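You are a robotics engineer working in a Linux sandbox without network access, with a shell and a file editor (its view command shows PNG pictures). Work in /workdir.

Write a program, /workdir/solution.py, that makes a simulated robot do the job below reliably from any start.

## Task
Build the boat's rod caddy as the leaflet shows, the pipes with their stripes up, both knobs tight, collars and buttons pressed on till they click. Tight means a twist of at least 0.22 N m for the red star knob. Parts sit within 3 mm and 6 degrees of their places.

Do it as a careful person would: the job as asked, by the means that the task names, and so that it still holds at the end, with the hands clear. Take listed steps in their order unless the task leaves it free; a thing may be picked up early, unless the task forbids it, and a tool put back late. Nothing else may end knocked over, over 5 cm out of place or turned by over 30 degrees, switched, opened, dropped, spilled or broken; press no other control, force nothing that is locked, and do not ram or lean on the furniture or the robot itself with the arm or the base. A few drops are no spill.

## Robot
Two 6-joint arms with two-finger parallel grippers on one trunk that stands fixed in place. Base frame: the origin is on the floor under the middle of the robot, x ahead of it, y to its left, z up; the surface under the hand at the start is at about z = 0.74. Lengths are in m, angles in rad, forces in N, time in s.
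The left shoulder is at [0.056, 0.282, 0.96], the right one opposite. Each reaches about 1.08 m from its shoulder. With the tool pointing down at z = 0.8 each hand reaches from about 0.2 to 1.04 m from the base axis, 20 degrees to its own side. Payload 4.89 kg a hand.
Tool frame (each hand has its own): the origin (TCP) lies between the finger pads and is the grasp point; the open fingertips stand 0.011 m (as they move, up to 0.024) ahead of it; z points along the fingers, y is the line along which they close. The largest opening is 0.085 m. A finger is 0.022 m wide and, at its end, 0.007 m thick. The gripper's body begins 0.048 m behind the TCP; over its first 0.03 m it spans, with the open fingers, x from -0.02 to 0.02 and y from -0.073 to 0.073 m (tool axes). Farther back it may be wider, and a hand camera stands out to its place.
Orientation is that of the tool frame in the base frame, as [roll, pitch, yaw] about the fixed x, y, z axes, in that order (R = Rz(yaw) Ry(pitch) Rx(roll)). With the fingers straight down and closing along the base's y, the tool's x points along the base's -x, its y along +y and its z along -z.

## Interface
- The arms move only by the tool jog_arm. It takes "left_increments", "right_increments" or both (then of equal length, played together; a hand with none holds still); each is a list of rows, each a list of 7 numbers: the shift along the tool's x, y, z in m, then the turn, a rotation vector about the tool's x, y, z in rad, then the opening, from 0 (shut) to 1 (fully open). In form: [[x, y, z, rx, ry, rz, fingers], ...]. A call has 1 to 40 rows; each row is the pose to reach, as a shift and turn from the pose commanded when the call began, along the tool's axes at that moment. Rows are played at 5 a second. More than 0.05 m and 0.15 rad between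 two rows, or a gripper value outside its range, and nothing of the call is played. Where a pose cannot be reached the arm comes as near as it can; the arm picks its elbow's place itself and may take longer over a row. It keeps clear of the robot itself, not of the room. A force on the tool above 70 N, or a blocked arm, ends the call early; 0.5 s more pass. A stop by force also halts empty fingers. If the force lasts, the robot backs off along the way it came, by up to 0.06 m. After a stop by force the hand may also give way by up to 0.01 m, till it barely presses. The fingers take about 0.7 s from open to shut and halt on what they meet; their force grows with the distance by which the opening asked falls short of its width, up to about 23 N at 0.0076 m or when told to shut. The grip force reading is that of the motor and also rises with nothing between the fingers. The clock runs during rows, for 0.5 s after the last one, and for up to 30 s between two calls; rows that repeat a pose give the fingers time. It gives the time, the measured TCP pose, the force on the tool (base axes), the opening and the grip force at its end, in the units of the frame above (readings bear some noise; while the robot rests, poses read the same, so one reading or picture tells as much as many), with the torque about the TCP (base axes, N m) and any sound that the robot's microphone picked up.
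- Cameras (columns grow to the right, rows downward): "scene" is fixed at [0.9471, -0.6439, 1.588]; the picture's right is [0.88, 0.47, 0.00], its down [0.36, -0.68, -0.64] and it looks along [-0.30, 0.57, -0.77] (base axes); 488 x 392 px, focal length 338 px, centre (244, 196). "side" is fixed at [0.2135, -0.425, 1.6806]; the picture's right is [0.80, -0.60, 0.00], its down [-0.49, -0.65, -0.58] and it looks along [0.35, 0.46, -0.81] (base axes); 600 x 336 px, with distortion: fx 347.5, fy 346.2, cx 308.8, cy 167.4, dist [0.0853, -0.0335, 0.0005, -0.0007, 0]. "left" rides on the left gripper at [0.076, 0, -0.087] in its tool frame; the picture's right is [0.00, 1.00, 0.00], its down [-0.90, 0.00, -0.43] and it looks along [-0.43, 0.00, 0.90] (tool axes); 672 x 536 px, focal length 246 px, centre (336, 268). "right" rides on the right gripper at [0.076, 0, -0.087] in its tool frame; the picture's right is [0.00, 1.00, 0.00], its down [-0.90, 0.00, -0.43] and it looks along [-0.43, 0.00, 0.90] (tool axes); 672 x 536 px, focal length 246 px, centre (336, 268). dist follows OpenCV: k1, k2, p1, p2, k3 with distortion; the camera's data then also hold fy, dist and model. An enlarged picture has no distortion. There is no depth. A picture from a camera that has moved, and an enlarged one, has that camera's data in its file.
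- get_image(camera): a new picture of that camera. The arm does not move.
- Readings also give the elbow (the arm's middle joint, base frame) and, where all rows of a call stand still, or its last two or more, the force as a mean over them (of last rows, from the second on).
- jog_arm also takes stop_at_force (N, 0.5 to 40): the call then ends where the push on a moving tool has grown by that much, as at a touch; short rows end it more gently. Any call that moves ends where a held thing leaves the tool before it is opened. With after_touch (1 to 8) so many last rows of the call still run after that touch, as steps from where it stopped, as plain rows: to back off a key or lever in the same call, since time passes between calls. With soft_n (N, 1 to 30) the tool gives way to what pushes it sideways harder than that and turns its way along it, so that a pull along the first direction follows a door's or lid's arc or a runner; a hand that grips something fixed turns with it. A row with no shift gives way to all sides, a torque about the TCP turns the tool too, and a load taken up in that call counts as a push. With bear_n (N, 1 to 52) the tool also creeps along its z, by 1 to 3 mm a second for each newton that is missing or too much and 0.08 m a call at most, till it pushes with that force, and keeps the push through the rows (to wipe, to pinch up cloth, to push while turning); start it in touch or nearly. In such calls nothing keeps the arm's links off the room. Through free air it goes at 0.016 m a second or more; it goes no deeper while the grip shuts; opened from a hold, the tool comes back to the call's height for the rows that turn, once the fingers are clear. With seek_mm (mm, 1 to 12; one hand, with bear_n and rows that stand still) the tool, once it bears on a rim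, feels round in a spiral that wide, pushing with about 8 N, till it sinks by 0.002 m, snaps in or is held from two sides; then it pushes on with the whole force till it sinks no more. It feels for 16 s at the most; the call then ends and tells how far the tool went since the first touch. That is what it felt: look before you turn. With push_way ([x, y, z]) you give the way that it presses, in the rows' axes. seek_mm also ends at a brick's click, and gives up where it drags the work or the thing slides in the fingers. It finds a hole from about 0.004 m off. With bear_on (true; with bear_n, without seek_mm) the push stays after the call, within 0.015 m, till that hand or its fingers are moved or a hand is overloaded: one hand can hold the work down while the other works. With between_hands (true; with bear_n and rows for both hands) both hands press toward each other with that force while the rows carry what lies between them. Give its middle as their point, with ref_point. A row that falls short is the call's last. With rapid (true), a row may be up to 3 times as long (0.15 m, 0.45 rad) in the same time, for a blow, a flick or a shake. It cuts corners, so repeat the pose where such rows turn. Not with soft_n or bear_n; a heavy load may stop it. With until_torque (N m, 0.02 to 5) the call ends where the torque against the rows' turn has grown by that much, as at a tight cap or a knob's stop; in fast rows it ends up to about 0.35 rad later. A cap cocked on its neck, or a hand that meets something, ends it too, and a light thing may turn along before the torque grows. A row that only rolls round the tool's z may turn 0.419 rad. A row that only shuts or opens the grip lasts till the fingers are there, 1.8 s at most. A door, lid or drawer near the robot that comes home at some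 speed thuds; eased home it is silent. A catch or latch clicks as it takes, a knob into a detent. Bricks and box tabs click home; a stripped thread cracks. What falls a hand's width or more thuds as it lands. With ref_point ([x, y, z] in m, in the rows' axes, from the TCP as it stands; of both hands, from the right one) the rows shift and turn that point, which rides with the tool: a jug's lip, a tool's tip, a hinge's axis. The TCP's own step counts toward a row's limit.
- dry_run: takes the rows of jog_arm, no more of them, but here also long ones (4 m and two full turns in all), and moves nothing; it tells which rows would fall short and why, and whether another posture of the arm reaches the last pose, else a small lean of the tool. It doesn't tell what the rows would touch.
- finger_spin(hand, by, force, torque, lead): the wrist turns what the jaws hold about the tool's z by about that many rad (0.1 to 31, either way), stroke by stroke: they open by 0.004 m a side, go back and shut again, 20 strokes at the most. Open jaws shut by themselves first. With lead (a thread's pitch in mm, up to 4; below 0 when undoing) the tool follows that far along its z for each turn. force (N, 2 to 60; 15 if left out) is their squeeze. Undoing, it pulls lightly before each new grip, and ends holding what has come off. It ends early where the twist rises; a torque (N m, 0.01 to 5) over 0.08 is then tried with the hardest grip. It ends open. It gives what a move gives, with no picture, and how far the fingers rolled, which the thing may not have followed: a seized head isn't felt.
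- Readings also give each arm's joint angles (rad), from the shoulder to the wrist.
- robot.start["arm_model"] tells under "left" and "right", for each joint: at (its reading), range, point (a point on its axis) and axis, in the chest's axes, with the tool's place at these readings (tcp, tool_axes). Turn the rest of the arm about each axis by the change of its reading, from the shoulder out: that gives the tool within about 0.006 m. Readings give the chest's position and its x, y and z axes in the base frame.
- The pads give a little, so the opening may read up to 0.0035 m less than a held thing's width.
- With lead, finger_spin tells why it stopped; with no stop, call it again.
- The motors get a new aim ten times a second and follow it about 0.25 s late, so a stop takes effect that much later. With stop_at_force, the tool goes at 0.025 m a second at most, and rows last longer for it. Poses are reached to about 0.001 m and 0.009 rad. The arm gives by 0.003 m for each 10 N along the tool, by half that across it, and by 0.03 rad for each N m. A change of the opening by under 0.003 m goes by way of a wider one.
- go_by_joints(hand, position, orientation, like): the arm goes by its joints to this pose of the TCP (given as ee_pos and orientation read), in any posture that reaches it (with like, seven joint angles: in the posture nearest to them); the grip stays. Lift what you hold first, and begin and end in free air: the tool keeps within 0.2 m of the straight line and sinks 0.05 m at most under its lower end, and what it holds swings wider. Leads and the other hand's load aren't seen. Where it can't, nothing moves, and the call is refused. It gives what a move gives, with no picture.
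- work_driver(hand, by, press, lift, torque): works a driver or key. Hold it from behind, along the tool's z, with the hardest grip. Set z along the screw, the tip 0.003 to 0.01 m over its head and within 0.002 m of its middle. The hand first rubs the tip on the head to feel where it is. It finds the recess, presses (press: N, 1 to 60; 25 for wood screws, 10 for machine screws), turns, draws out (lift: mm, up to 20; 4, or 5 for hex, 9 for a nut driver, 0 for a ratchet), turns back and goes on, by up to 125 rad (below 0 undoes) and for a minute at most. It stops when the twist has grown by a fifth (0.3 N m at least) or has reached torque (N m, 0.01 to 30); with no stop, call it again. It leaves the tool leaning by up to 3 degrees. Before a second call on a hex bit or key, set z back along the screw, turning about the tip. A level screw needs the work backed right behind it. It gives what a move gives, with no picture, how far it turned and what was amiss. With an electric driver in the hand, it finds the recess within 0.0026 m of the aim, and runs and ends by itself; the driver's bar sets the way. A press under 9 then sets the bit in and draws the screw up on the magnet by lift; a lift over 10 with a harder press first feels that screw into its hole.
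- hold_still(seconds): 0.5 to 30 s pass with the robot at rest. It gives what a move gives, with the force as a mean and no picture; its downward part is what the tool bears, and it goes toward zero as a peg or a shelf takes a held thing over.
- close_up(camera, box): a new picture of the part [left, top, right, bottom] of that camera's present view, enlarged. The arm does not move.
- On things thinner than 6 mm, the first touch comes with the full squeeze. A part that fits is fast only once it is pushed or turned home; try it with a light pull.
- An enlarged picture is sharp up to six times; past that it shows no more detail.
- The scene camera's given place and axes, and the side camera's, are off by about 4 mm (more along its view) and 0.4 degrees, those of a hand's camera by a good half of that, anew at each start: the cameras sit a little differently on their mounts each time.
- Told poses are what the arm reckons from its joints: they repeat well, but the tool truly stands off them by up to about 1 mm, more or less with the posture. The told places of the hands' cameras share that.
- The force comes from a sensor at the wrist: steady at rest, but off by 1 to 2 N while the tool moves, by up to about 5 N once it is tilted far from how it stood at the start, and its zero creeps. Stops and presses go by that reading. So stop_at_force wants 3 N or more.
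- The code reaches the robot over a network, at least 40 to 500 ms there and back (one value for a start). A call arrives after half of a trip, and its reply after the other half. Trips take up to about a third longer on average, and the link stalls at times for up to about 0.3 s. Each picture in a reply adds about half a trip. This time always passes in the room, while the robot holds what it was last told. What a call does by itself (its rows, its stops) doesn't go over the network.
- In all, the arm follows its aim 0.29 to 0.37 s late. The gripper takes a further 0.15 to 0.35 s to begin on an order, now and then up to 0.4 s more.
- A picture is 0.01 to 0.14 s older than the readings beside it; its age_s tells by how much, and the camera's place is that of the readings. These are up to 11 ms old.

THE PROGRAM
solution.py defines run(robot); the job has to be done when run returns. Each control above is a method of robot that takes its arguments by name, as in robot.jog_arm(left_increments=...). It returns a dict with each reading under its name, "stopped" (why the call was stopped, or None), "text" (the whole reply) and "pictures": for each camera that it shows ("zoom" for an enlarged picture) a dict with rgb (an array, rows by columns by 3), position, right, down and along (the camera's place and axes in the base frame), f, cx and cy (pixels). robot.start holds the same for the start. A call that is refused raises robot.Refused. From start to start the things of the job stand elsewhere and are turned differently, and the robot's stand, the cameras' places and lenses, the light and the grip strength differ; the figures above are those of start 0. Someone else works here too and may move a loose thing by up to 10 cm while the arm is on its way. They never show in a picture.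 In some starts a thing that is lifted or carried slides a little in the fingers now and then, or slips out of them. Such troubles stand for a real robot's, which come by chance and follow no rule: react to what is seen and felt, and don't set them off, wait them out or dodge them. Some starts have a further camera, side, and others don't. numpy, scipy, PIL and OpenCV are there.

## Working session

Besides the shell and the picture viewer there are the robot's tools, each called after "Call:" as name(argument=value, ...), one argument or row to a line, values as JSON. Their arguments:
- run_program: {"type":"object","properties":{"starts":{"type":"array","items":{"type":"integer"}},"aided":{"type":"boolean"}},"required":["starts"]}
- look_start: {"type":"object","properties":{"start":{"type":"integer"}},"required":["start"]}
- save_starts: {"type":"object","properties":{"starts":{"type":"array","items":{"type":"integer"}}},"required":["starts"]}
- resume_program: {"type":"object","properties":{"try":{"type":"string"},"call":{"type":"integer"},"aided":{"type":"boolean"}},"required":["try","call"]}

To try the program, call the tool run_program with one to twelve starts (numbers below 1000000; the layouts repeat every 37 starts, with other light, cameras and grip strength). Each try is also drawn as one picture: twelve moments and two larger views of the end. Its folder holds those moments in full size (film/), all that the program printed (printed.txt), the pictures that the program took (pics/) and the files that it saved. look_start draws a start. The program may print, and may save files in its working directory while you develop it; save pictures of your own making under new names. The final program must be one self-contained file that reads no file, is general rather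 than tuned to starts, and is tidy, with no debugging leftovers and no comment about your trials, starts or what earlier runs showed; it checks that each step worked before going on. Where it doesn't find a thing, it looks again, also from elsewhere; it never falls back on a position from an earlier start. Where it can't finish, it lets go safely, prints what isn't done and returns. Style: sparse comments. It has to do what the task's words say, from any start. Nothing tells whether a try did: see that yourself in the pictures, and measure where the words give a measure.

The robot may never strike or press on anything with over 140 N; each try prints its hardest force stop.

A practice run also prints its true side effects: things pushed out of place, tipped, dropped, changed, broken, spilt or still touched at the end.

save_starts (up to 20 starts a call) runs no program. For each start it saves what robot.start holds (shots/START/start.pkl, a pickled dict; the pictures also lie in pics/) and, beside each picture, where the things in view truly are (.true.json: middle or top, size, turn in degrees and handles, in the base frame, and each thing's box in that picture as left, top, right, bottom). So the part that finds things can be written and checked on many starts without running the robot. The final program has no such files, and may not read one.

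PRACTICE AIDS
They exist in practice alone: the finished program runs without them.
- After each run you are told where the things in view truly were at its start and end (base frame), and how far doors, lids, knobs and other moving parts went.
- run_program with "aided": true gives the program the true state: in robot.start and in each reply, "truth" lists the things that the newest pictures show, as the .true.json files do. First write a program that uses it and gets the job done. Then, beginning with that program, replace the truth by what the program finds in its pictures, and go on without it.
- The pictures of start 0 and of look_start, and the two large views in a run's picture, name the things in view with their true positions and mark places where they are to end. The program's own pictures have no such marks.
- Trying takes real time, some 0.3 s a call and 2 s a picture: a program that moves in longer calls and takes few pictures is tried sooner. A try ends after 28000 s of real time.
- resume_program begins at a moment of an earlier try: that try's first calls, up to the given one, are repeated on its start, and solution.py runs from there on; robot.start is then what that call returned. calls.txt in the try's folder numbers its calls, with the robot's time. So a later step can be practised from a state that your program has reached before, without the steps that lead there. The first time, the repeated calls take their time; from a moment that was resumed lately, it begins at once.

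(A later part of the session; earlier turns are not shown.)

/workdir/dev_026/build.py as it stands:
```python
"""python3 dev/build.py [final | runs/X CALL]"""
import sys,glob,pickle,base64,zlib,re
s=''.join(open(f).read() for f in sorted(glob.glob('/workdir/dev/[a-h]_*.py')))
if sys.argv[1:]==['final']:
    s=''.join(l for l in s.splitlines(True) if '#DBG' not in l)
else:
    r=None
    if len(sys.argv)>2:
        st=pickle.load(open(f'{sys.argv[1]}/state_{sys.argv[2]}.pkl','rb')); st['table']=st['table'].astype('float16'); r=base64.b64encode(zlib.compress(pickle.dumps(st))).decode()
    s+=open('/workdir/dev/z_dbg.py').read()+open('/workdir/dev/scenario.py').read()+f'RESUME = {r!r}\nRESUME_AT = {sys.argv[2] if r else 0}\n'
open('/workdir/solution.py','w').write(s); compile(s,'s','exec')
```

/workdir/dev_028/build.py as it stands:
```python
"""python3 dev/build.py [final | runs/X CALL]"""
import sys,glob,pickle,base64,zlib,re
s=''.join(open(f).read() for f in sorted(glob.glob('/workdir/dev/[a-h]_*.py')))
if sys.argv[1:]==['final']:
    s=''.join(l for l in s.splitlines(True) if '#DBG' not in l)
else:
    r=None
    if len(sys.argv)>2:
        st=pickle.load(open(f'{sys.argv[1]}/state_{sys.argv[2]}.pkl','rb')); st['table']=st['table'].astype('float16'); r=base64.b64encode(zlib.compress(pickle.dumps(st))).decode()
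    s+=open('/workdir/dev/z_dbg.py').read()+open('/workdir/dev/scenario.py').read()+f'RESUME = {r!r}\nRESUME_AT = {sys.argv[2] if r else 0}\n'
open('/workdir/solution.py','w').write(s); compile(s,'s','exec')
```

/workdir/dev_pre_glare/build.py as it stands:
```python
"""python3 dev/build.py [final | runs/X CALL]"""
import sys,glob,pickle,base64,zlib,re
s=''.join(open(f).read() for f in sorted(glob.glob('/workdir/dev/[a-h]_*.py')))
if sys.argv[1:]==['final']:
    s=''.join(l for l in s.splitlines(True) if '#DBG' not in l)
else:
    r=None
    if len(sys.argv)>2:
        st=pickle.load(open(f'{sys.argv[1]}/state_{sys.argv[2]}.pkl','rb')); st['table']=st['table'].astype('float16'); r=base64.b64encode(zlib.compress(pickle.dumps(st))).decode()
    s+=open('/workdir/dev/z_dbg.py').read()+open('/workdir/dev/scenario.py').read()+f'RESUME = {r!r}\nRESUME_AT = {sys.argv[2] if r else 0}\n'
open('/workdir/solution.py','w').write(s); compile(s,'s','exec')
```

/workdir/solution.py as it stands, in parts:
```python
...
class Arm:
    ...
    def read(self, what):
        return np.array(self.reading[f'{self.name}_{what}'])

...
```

View /workdir/runs/028_start122/film.png

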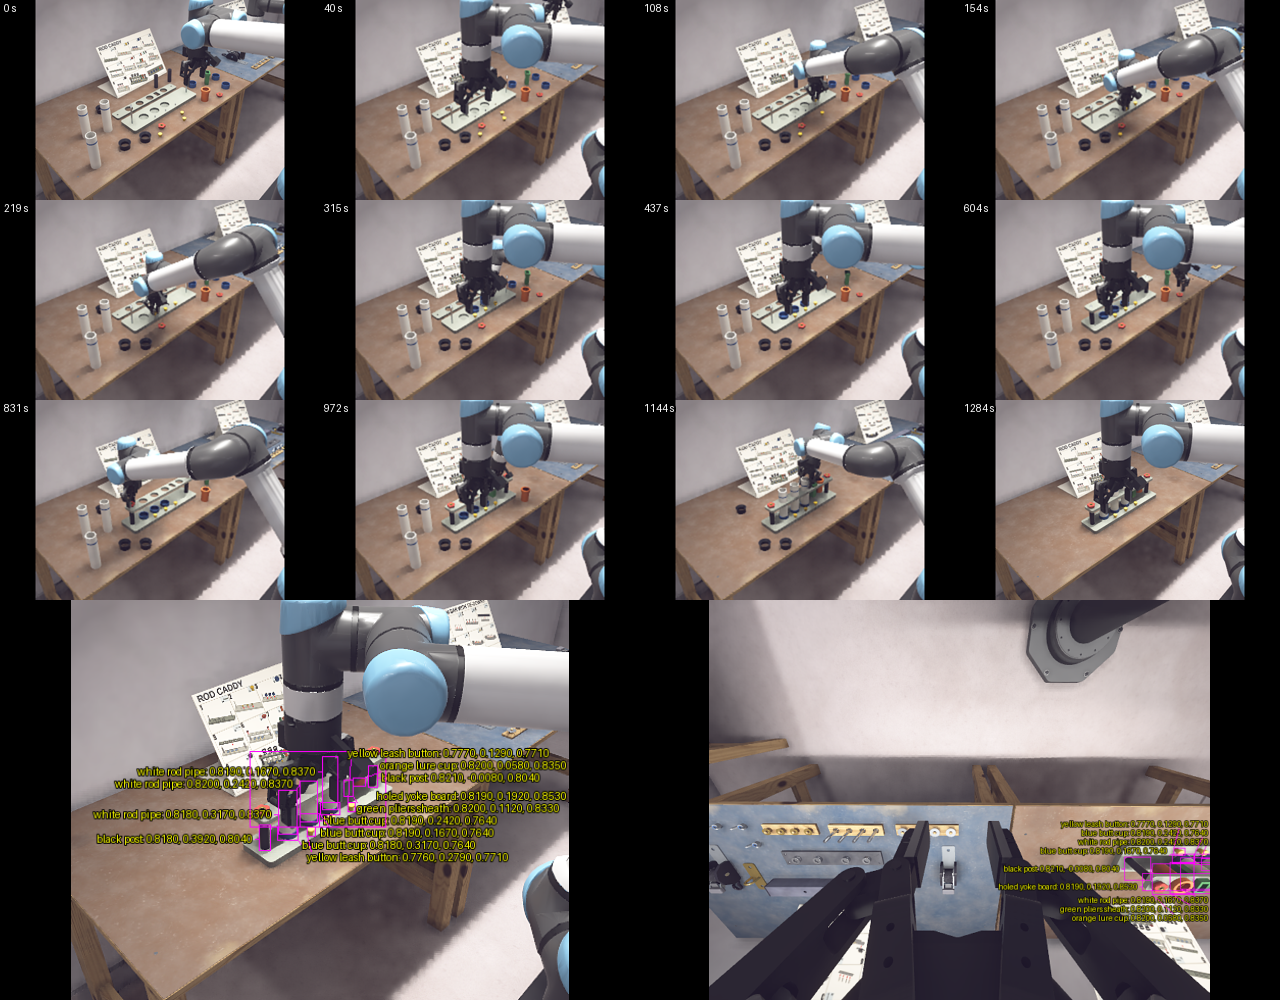

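```bash
cd /workdir && cat dev/scenario.py && python3 dev/build.py final && wc -l solution.py && python3 -c "import ast;ast.parse(open('solution.py').read())" && grep -n "DBG\|open(\|truth\|pickle\|savez\|imwrite" solution.py | head; cp solution.py /workdir/dev/final_029.py; cat /tmp/s0.txt | tail -15; pgrep -af synth
```

```text
def scenario(job): pass
1711 solution.py
242 FAIL the button can not be reached base [0.82 0.04] [[1.046, -0.031]] ['!the button can not be reached'] ['pipe', 'pipe'] 50s
260 ok [] ['collar', 'knob', 'knob', 'lure', 'knob'] 27s
```

```bash
cd /workdir && pkill -f dev/synth.py; cat solution.py | sed -n 1,420p
```

```text
"""Builds the rod caddy: buttons, cups, posts, yoke, knobs, sheath, lure cup, pipes, collars."""
import itertools
from collections import namedtuple
from functools import lru_cache

import cv2
import numpy as np
from scipy.optimize import least_squares
from scipy.spatial import ConvexHull
from scipy.spatial.transform import Rotation

TABLE = 0.74
MM = 0.001
WIDEST = 0.085
UP = np.array([0.0, 0.0, 1.0])
DOWN = np.diag([-1.0, 1.0, -1.0])


class Trouble(Exception):
    """A step could not be done."""


class Surprise(Trouble):
    """The table does not look as it did."""


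# ---------------------------------------------------------------- poses

def frame(position=(0, 0, 0), rotation=np.eye(3)):
    pose = np.eye(4)
    pose[:3, :3], pose[:3, 3] = rotation, position
    return pose


def upright(x, y, z, yaw=0.0):
    return frame((x, y, z), Rotation.from_euler('z', yaw).as_matrix())


def apply(pose, points):
    return points @ pose[:3, :3].T + pose[:3, 3]


def shifted(pose, by):
    return frame(pose[:3, 3] + by, pose[:3, :3])


def nudged(pose, step):
    """The pose moved by a shift and a rotation vector in its own axes."""
    return pose @ frame(step[:3], Rotation.from_rotvec(step[3:]).as_matrix())


def spun(pose, turn):
    return pose @ upright(0, 0, 0, turn)


def step_between(a, b):
    relative = np.linalg.inv(a) @ b
    return np.r_[relative[:3, 3], Rotation.from_matrix(relative[:3, :3]).as_rotvec()]


def heading(pose):
    return np.arctan2(-pose[0, 1], pose[1, 1])


def wrap(angle, period=2 * np.pi):
    return (angle + period / 2) % period - period / 2


def apart(a, b):
    return np.linalg.norm(a[:2, 3] - b[:2, 3])


# ---------------------------------------------------------------- shapes (given in mm)

def ring(r, z, x=0, y=0, lobes=0):
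    a = np.linspace(0, 2 * np.pi, 40, endpoint=False)
    r = r + lobes * np.cos(5 * a)
    return np.c_[x + r * np.cos(a), y + r * np.sin(a), np.full(len(a), z)] * MM


def oblong(half_x, half_y, z, y=0, corner=0):
    a = np.linspace(0, np.pi / 2, 4 if corner else 1)
    points = [(sx * (half_x - corner) + corner * np.cos(t + k * np.pi / 2),
               y + sy * (half_y - corner) + corner * np.sin(t + k * np.pi / 2), z)
              for k, (sx, sy) in enumerate(((1, 1), (-1, 1), (-1, -1), (1, -1))) for t in a]
    return np.array(points) * MM


def lathe(*profile, x=0, y=0):
    return np.vstack([ring(r, z, x, y) for r, z in profile])


def slab(half_x, half_y, low, high, corner=0):
    return np.vstack([oblong(half_x, half_y, z, corner=corner) for z in (low, high)])


def block(xs, ys, zs):
    return np.array(list(itertools.product(xs, ys, zs))) * MM


def around(points, margin, pitch):
    """Points at even steps round the outline that the points have from above, set out by the margin."""
    corners = points[ConvexHull(points[:, :2]).vertices, :2]
    sides = np.roll(corners, -1, 0) - corners
    lengths = np.linalg.norm(sides, axis=1)
    count = max(int(lengths.sum() / pitch), 10)
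    way = (np.arange(count) + 0.5) / count * lengths.sum()
    k = np.searchsorted(np.cumsum(lengths), way)
    along = sides[k] / lengths[k, None]
    return corners[k] + along * (way - (np.cumsum(lengths) - lengths)[k])[:, None] + margin * along[:, ::-1] * [1, -1]


def layers(outline, heights):
    return np.array([(x, y, z) for z in heights for x, y in outline])


class Shape:
    """Convex solids, and closed lines drawn on them. A flat thing is seen by its lines alone."""

    def __init__(self, colours, solids, lines=(), flat=False):
        self.colours, self.solids, self.lines = colours.split(), solids, lines
        self.outlined = () if flat else solids
        self.planes = [np.unique(ConvexHull(s).equations.round(6), axis=0) for s in solids]
        self.points = np.vstack(solids)
        self.height = self.points[:, 2].max()
        self.radius = np.hypot(*self.points[:, :2].T).max()
        skin = []
        for solid in solids[:1] if flat else solids:
            low, high = solid[:, 2].min(), solid[:, 2].max()
            heights = [high] if flat else np.arange(high - MM, low + 4 * MM, -0.022)
            skin.append(layers(around(solid, -3.5 * MM, 0.02), heights))
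        self.skin = np.vstack(skin)
        centres = layers(around(self.points, -4 * MM, 0.014), np.arange(6 * MM, self.height, 0.012))
        self.balls = np.c_[centres, np.full(len(centres), 6 * MM)]


SOCKETS = (125, 50, -25)
PINS = [(-43, 87.5), (-43, 12.5), (-43, -62.5)]
STUDS = (200, -200)
SHEATH_HOLE, LURE_HOLE, WEB = -80, -135, 12.5
PIPE_FOOT, BASE_TOP, PIN_TOP, YOKE_SEAT, YOKE_TOP, STUD_TOP = 14.5, 22, 32, 107, 119, 130

SHAPES = {
    'button': Shape('yellow lemon glare', [lathe((6.5, 0), (6.5, 11)), lathe((10, 11), (10, 16.8), (8.8, 18))]),
    'cup': Shape('blue glare', [lathe((24.5, 0), (24.7, 28))], [ring(24.7, 28), ring(22.5, 28)]),
    'post': Shape('black gloom shade pale glare', [lathe((12, 0), (12, 85))], [ring(12, 85), ring(4.4, 85)]),
    'knob': Shape('red glare', [lathe((17.5, 0), (17.5, 15))],
                  [ring(16.7, 15.4, lobes=1.7), ring(8.5, 15.7), ring(5, 15.7)], flat=True),
    'sheath': Shape('green glare', [slab(19, 12, 0, 66), slab(23, 15.8, 66, 80)],
                    [oblong(23, 15.8, 80), oblong(16, 9, 80)]),
    'lure': Shape('orange glare', [lathe((21, 0), (21, 61)), lathe((26.1, 61), (26.1, 73))],
                  [ring(26.1, 73), ring(18, 73)]),
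    'pipe': Shape('pale glare', [lathe((20.2, 0), (21.05, 1), (21.05, 164))],
                  [ring(21.05, 164), ring(17.5, 164.3), ring(21.05, 130), ring(21.05, 136)]),
    'collar': Shape('black gloom shade', [lathe((24.25, 0), (24.25, 15.5)), lathe((24.25, 15.5), (27.9, 27))],
                    [ring(27.9, 27), ring(25.3, 27)]),
    'yoke': Shape('pale glare', [slab(29, 220, 0, 12, corner=10)],
                  [oblong(29, 220, 12, corner=10), oblong(19.5, 12.5, 12, y=SHEATH_HOLE)]
                  + [ring(21.45, 12, y=y) for y in SOCKETS + (LURE_HOLE,)]
                  + [ring(4.3, 12, y=y) for y in STUDS], flat=True),
    'base': Shape('pale glare', [slab(56, 230, 0, BASE_TOP, corner=12)]
                  + [lathe((4, BASE_TOP), (4, STUD_TOP), y=y) for y in STUDS],
                  [oblong(56, 230, BASE_TOP, corner=12)]
                  + [ring(24.8, BASE_TOP, y=y) for y in SOCKETS], flat=True),
    'leaflet': Shape('pale glare', [slab(148.5, 210, 0, 7),
                                    np.vstack([oblong(148.5, 210, 0), block((-62,), (-210, 210), (-143,))])],
                     [oblong(148.5, 210, 7)], flat=True),
}


def fingertip(opening):
    """How far the fingertips stand ahead of the TCP."""
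    return np.sqrt(0.0575 ** 2 - (opening / 2 - 0.0055) ** 2) - 0.033


@lru_cache(maxsize=None)
def hand_shape(opening_mm):
    """What of a hand its camera sees."""
    inner, tip = opening_mm / 2, fingertip(opening_mm * MM) / MM
    solids = [block((-20, 20), (-38, 38), (-52, -80))]
    for s in (1, -1):
        joint = block((-18, 18), (s * (inner + 1), s * (inner + 34)), (tip - 46, tip - 58))
        solids += [block((-11, 11), (s * inner, s * (inner + 7.5)), (tip, tip - 38)),
                   block((-11, 11), (s * (inner + 4), s * (inner + 13.5)), (tip - 6, tip - 46)),
                   np.vstack([block((-14, 14), (s * (inner + 4), s * (inner + 16)), (tip - 30,)), joint]),
                   np.vstack([joint, block((-20, 20), (s * 6, s * (64 + 0.11 * opening_mm)), (-58, -92))])]
    return Shape('black', solids)


def hand_balls(opening):
    """Balls (x, y, z, radius) that fill a hand."""
    inner, tip = opening / MM / 2, fingertip(opening) / MM
    balls = [(0, 0, -68, 24), (0, 0, -125, 44), (0, 0, -165, 46), (0, 0, -205, 50),
             (-42, 0, -102, 28), (80, 0, -99, 28), (55, 0, -112, 20)]
    for s in (1, -1):
        balls += [(x, s * (inner + 3.7), tip - 3, 3.8) for x in (-8, 0, 8)]
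        balls += [(x, s * (inner + 7), tip - z, 7) for x in (-6, 6) for z in (12, 22, 32)]
        balls += [(0, s * (inner + 16), tip - 52, 21), (0, s * 22, -68, 24), (0, s * (46 + inner / 5), -70, 24)]
    return np.array(balls) * MM


class Thing:
    def __init__(self, kind, pose):
        self.kind, self.pose = kind, pose

    @property
    def shape(self):
        return SHAPES[self.kind]

    def points(self):
        return apply(self.pose, self.shape.points)


# ---------------------------------------------------------------- pictures

# Each colour beside the table's: how much redder, bluer and brighter it is. Lemon is yellow in strong light.
TINTS = {'table': (0, -0.01, -0.01), 'shade': (-0.05, -0.05, -0.16), 'gloom': (-0.02, 0.09, -0.17),
         'pale': (-0.14, 0.05, 0.03), 'black': (-0.12, 0.13, -0.17), 'blue': (-0.32, 0.35, -0.08),
         'green': (-0.47, -0.15, -0.06), 'yellow': (-0.03, -0.45, 0.05), 'lemon': (-0.14, -0.24, 0.13),
         'orange': (0.38, -0.26, -0.06), 'red': (0.4, 0.03, -0.02)}
# Glare is too bright to tell; what is bleached looks like the table, but its red is too bright to be sure.
COLOURS = [*TINTS, 'glare', 'bleached']
WOOD = ('table', 'bleached')
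EDGE_CONTRAST = 0.4


def numbered(colours):
    return [[*COLOURS, 'edge', 'any'].index(colour) for colour in colours]


def hidden(eye, points, shape, pose, margin):
    """Which points the shape, grown by the margin, hides from the eye."""
    inverse = np.linalg.inv(pose)
    eye = apply(inverse, eye)
    rays = apply(inverse, points) - eye
    covered = np.zeros(len(points), bool)
    for planes in shape.planes:
        gap = margin - planes[:, :3] @ eye - planes[:, 3]
        rate = rays @ planes[:, :3].T
        t = gap / np.where(abs(rate) < 1e-9, 1e-9, rate)
        enter = np.where(rate < -1e-9, t, 0).max(1)
        leave = np.where(rate < -1e-9, 1, t).min(1)
        covered |= np.maximum(enter, 0) < np.minimum(leave, 1)
    return covered


class View:
    """A hand camera's picture with the pose and opening of that hand."""

    def __init__(self, picture, tool, opening, mount=np.zeros(6)):
        self.rgb = cv2.GaussianBlur(picture['rgb'].astype(np.float32), (0, 0), 0.8)
        self.size = np.array(self.rgb.shape[1::-1])
        self.root = np.sqrt(self.rgb + 4)
        self.edgy = cv2.morphologyEx(self.root, cv2.MORPH_GRADIENT, np.ones((5, 5))).max(2) > 3 * EDGE_CONTRAST
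        axes = Rotation.from_matrix(np.array([picture[k] for k in ('right', 'down', 'along')]).T)
        self.told = frame(picture['position'], axes.as_matrix())
        self.f, self.centre = picture['f'], np.array([picture['cx'], picture['cy']]) - 0.5
        self.tool, self.hand = tool, hand_shape(round(opening / MM))
        self.remount(mount)

    def name_colours(self, table):
        """Gives each pixel the nearest colour. A channel that is full may truly be brighter than it reads."""
        read, full = np.log((self.rgb + 4) / (table + 4)).transpose(2, 0, 1), self.rgb.transpose(2, 0, 1) > 243
        misfits = []
        for name, (redder, bluer, brighter) in TINTS.items():
            green = read[1] + full[1] * np.maximum(read[2] - bluer - read[1], 0)
            red = read[0] + full[0] * np.maximum(green + redder - read[0], 0)
            blue = read[2] + full[2] * np.maximum(green + bluer - read[2], 0)
            dark, added = np.maximum(-green, 0), red + green + blue - read.sum(0)
            misfit = (red - green - 0.08 * dark - redder) ** 2 + (blue - green - 0.22 * dark - bluer) ** 2
            misfit += (0.2 * green - brighter) ** 2
            misfits.append(misfit + (-0.004 * full[0] if name == 'table' else 0.08 * added ** 2))
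        self.colours = np.argmin(misfits, 0).astype(np.uint8)
        self.colours[full[0] & (self.colours == 0)] = numbered(['bleached'])
        self.colours[full.all(0) & (read[2] < 0.6)] = numbered(['glare'])

    def colours_at(self, points):
        column, row = np.clip(self.project(points).round(), 0, self.size - 1).astype(int).T
        return self.colours[row, column]

    def remount(self, mount):
        self.camera = nudged(self.told, mount)
        self.eye = self.camera[:3, 3]

    def project(self, points):
        local = (points - self.eye) @ self.camera[:3, :3]
        return local[..., :2] / np.maximum(local[..., 2:], 1e-3) * self.f + self.centre

    def inside(self, pixels, border=2):
        return np.all((pixels > border) & (pixels < self.size - 1 - border), -1)

    def sample(self, image, pixels):
        flat = pixels.reshape(-1, pixels.shape[-2], 2).astype(np.float32)
        values = cv2.remap(image, flat, None, cv2.INTER_LINEAR, borderMode=cv2.BORDER_REPLICATE)
        return values.reshape(pixels.shape[:-1] + image.shape[2:])

    def sees(self, points, others, margin=0.3 * MM):
        seen = self.inside(self.project(points), 6) & ~hidden(self.eye, points, self.hand, self.tool, MM)
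        pixels = self.project(points)
        for other in others if seen.any() else ():
            box = self.project(other.points())
            slack = 4 + 5000 * margin
            behind = seen & np.all((pixels > box.min(0) - slack) & (pixels < box.max(0) + slack), 1)
            if behind.any():
                seen[behind] = ~hidden(self.eye, points[behind], other.shape, other.pose, margin)
        return seen

    def edges(self, thing, others):
        """Points on the thing's visible edges, and the edges' normals in the picture."""
        shape, loops = thing.shape, list(thing.shape.lines)
        for solid in shape.outlined:
            pixels = self.project(apply(thing.pose, solid)).astype(np.float32)
            loops.append(solid[cv2.convexHull(pixels, returnPoints=False)[:, 0]])
        a, b = np.vstack(loops), np.vstack([np.roll(loop, -1, 0) for loop in loops])
        run = self.project(apply(thing.pose, b)) - self.project(apply(thing.pose, a))
        length = np.maximum(np.linalg.norm(run, axis=1), 1e-6)
        count = np.clip(length // 6, 1, 100).astype(int)
        edge = np.repeat(np.arange(len(a)), count)
        along = np.concatenate([(np.arange(n) + 0.5) / n for n in count])
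        points = apply(thing.pose, a[edge] + (b - a)[edge] * along[:, None])
        normals = (run[:, ::-1] * [1, -1] / length[:, None])[edge]
        seen = self.sees(points, [other for other in others if other is not thing])
        seen[seen] = ~hidden(self.eye, points[seen], shape, thing.pose, -0.15 * MM)
        return points[seen], normals[seen]

    def contrast(self, pixels, normals):
        step = self.sample(self.root, pixels + normals) - self.sample(self.root, pixels - normals)
        return np.linalg.norm(step, axis=-1)

    def nearest_edges(self, pixels, normals, reach):
        """How far along each normal the best edge lies, and whether there is one."""
        t = np.arange(-reach - 0.5, reach + 0.6, 0.5)
        strength = self.contrast(pixels[:, None] + normals[:, None] * t[:, None], normals[:, None])
        left, middle, right = strength[:, :-2], strength[:, 1:-1], strength[:, 2:]
        peaks = np.where((middle >= left) & (middle >= right), middle, 0)
        best = np.argmax(np.sqrt(peaks) * np.exp(-0.5 * (t[1:-1] / reach) ** 2), 1)
        pick = np.arange(len(pixels)), best
        bend = np.minimum(left[pick] - 2 * middle[pick] + right[pick], -1e-6)
        offset = t[1:-1][best] + 0.25 * (left[pick] - right[pick]) / bend
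        return offset, peaks[pick] > EDGE_CONTRAST


def match_edges(view, things, others, reach):
    """Edge points of the things with the picture's lines that they belong on, and how many were sought."""
    points, normals = map(np.vstack, zip(*(view.edges(thing, others) for thing in things)))
    if len(points) == 0:
        return points, normals, np.zeros(0), 0
    pixels = view.project(points)
    offset, found = view.nearest_edges(pixels, normals, reach)
    level = (pixels * normals).sum(1) + offset
    return points[found], normals[found], level[found], len(points)


def misfit(view, match, move):
    points, normals, level, _ = match
    return (view.project(apply(move, points)) * normals).sum(1) - level


def softened(errors, scale):
    return np.sign(errors) * scale * np.sqrt(np.log1p((errors / scale) ** 2))


def move_about(pivot, step):
    return nudged(pivot, step) @ np.linalg.inv(pivot)


def grid(x=None, y=None, z=None, roll=None, pitch=None, yaw=None):
    """All steps within the given (extent, pitch) of each freedom."""
    ticks = [np.arange(-round(a[0] / a[1]), round(a[0] / a[1]) + 1) * a[1] if a else [0.0]
             for a in (x, y, z, roll, pitch, yaw)]
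    return np.array(list(itertools.product(*ticks)))


def search(views, things, others, pivot, steps):
    """Moves the things by that step about the pivot which lays their edges best on the pictures'."""
    turns = Rotation.from_rotvec(steps[:, 3:]).as_matrix()
    score = np.zeros(len(steps))
    for view in views:
        points, normals = map(np.vstack, zip(*(view.edges(thing, others) for thing in things)))
        every = len(points) // 120 + 1
        local, normals = apply(np.linalg.inv(pivot), points[::every]), normals[::every]
        if len(local):
            moved = apply(pivot, local @ turns.transpose(0, 2, 1) + steps[:, None, :3])
            score += every * np.sqrt(np.minimum(view.contrast(view.project(moved), 1.5 * normals), 3)).sum(1)
    move = move_about(pivot, steps[np.argmax(score)])
    for thing in things:
        thing.pose = move @ thing.pose


def refine(views, things, others, pivot, spread, reaches=(3, 2, 1.5)):
    """Fits the things as one body to the edges, each freedom about the pivot held back by its spread.
    Returns the share of their visible edges that match."""
    starts, spread = [thing.pose for thing in things], np.asarray(spread, float)
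    free, x = np.diag(spread)[spread > 0], np.zeros(np.count_nonzero(spread))
    for reach in reaches:
        matches = [match_edges(view, things, others, reach) for view in views]
        back = np.linalg.inv(move_about(pivot, x @ free))

        def errors(x):
            move = move_about(pivot, x @ free) @ back
            return np.concatenate([misfit(view, match, move) for view, match in zip(views, matches)])

        x = least_squares(lambda x: np.r_[softened(errors(x), reach / 3), x], x, max_nfev=8).x
        for thing, start in zip(things, starts):
            thing.pose = move_about(pivot, x @ free) @ start
    return np.sum(abs(errors(x)) < 1.2) / max(20, sum(match[3] for match in matches))


def colour_share(views, thing, others, least=0.5):
    """How much of the thing's visible skin has its colour; None if too little is visible."""
    points, others = apply(thing.pose, thing.shape.skin), [other for other in others if other is not thing]
    colours = np.concatenate([view.colours_at(points[view.sees(points, others)]) for view in views])
    if len(colours) < max(least * len(points), 5):
        return None
    return np.isin(colours, numbered([*thing.shape.colours, 'bleached'])).mean()


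# ---------------------------------------------------------------- finding things

PITCH = 0.004
```

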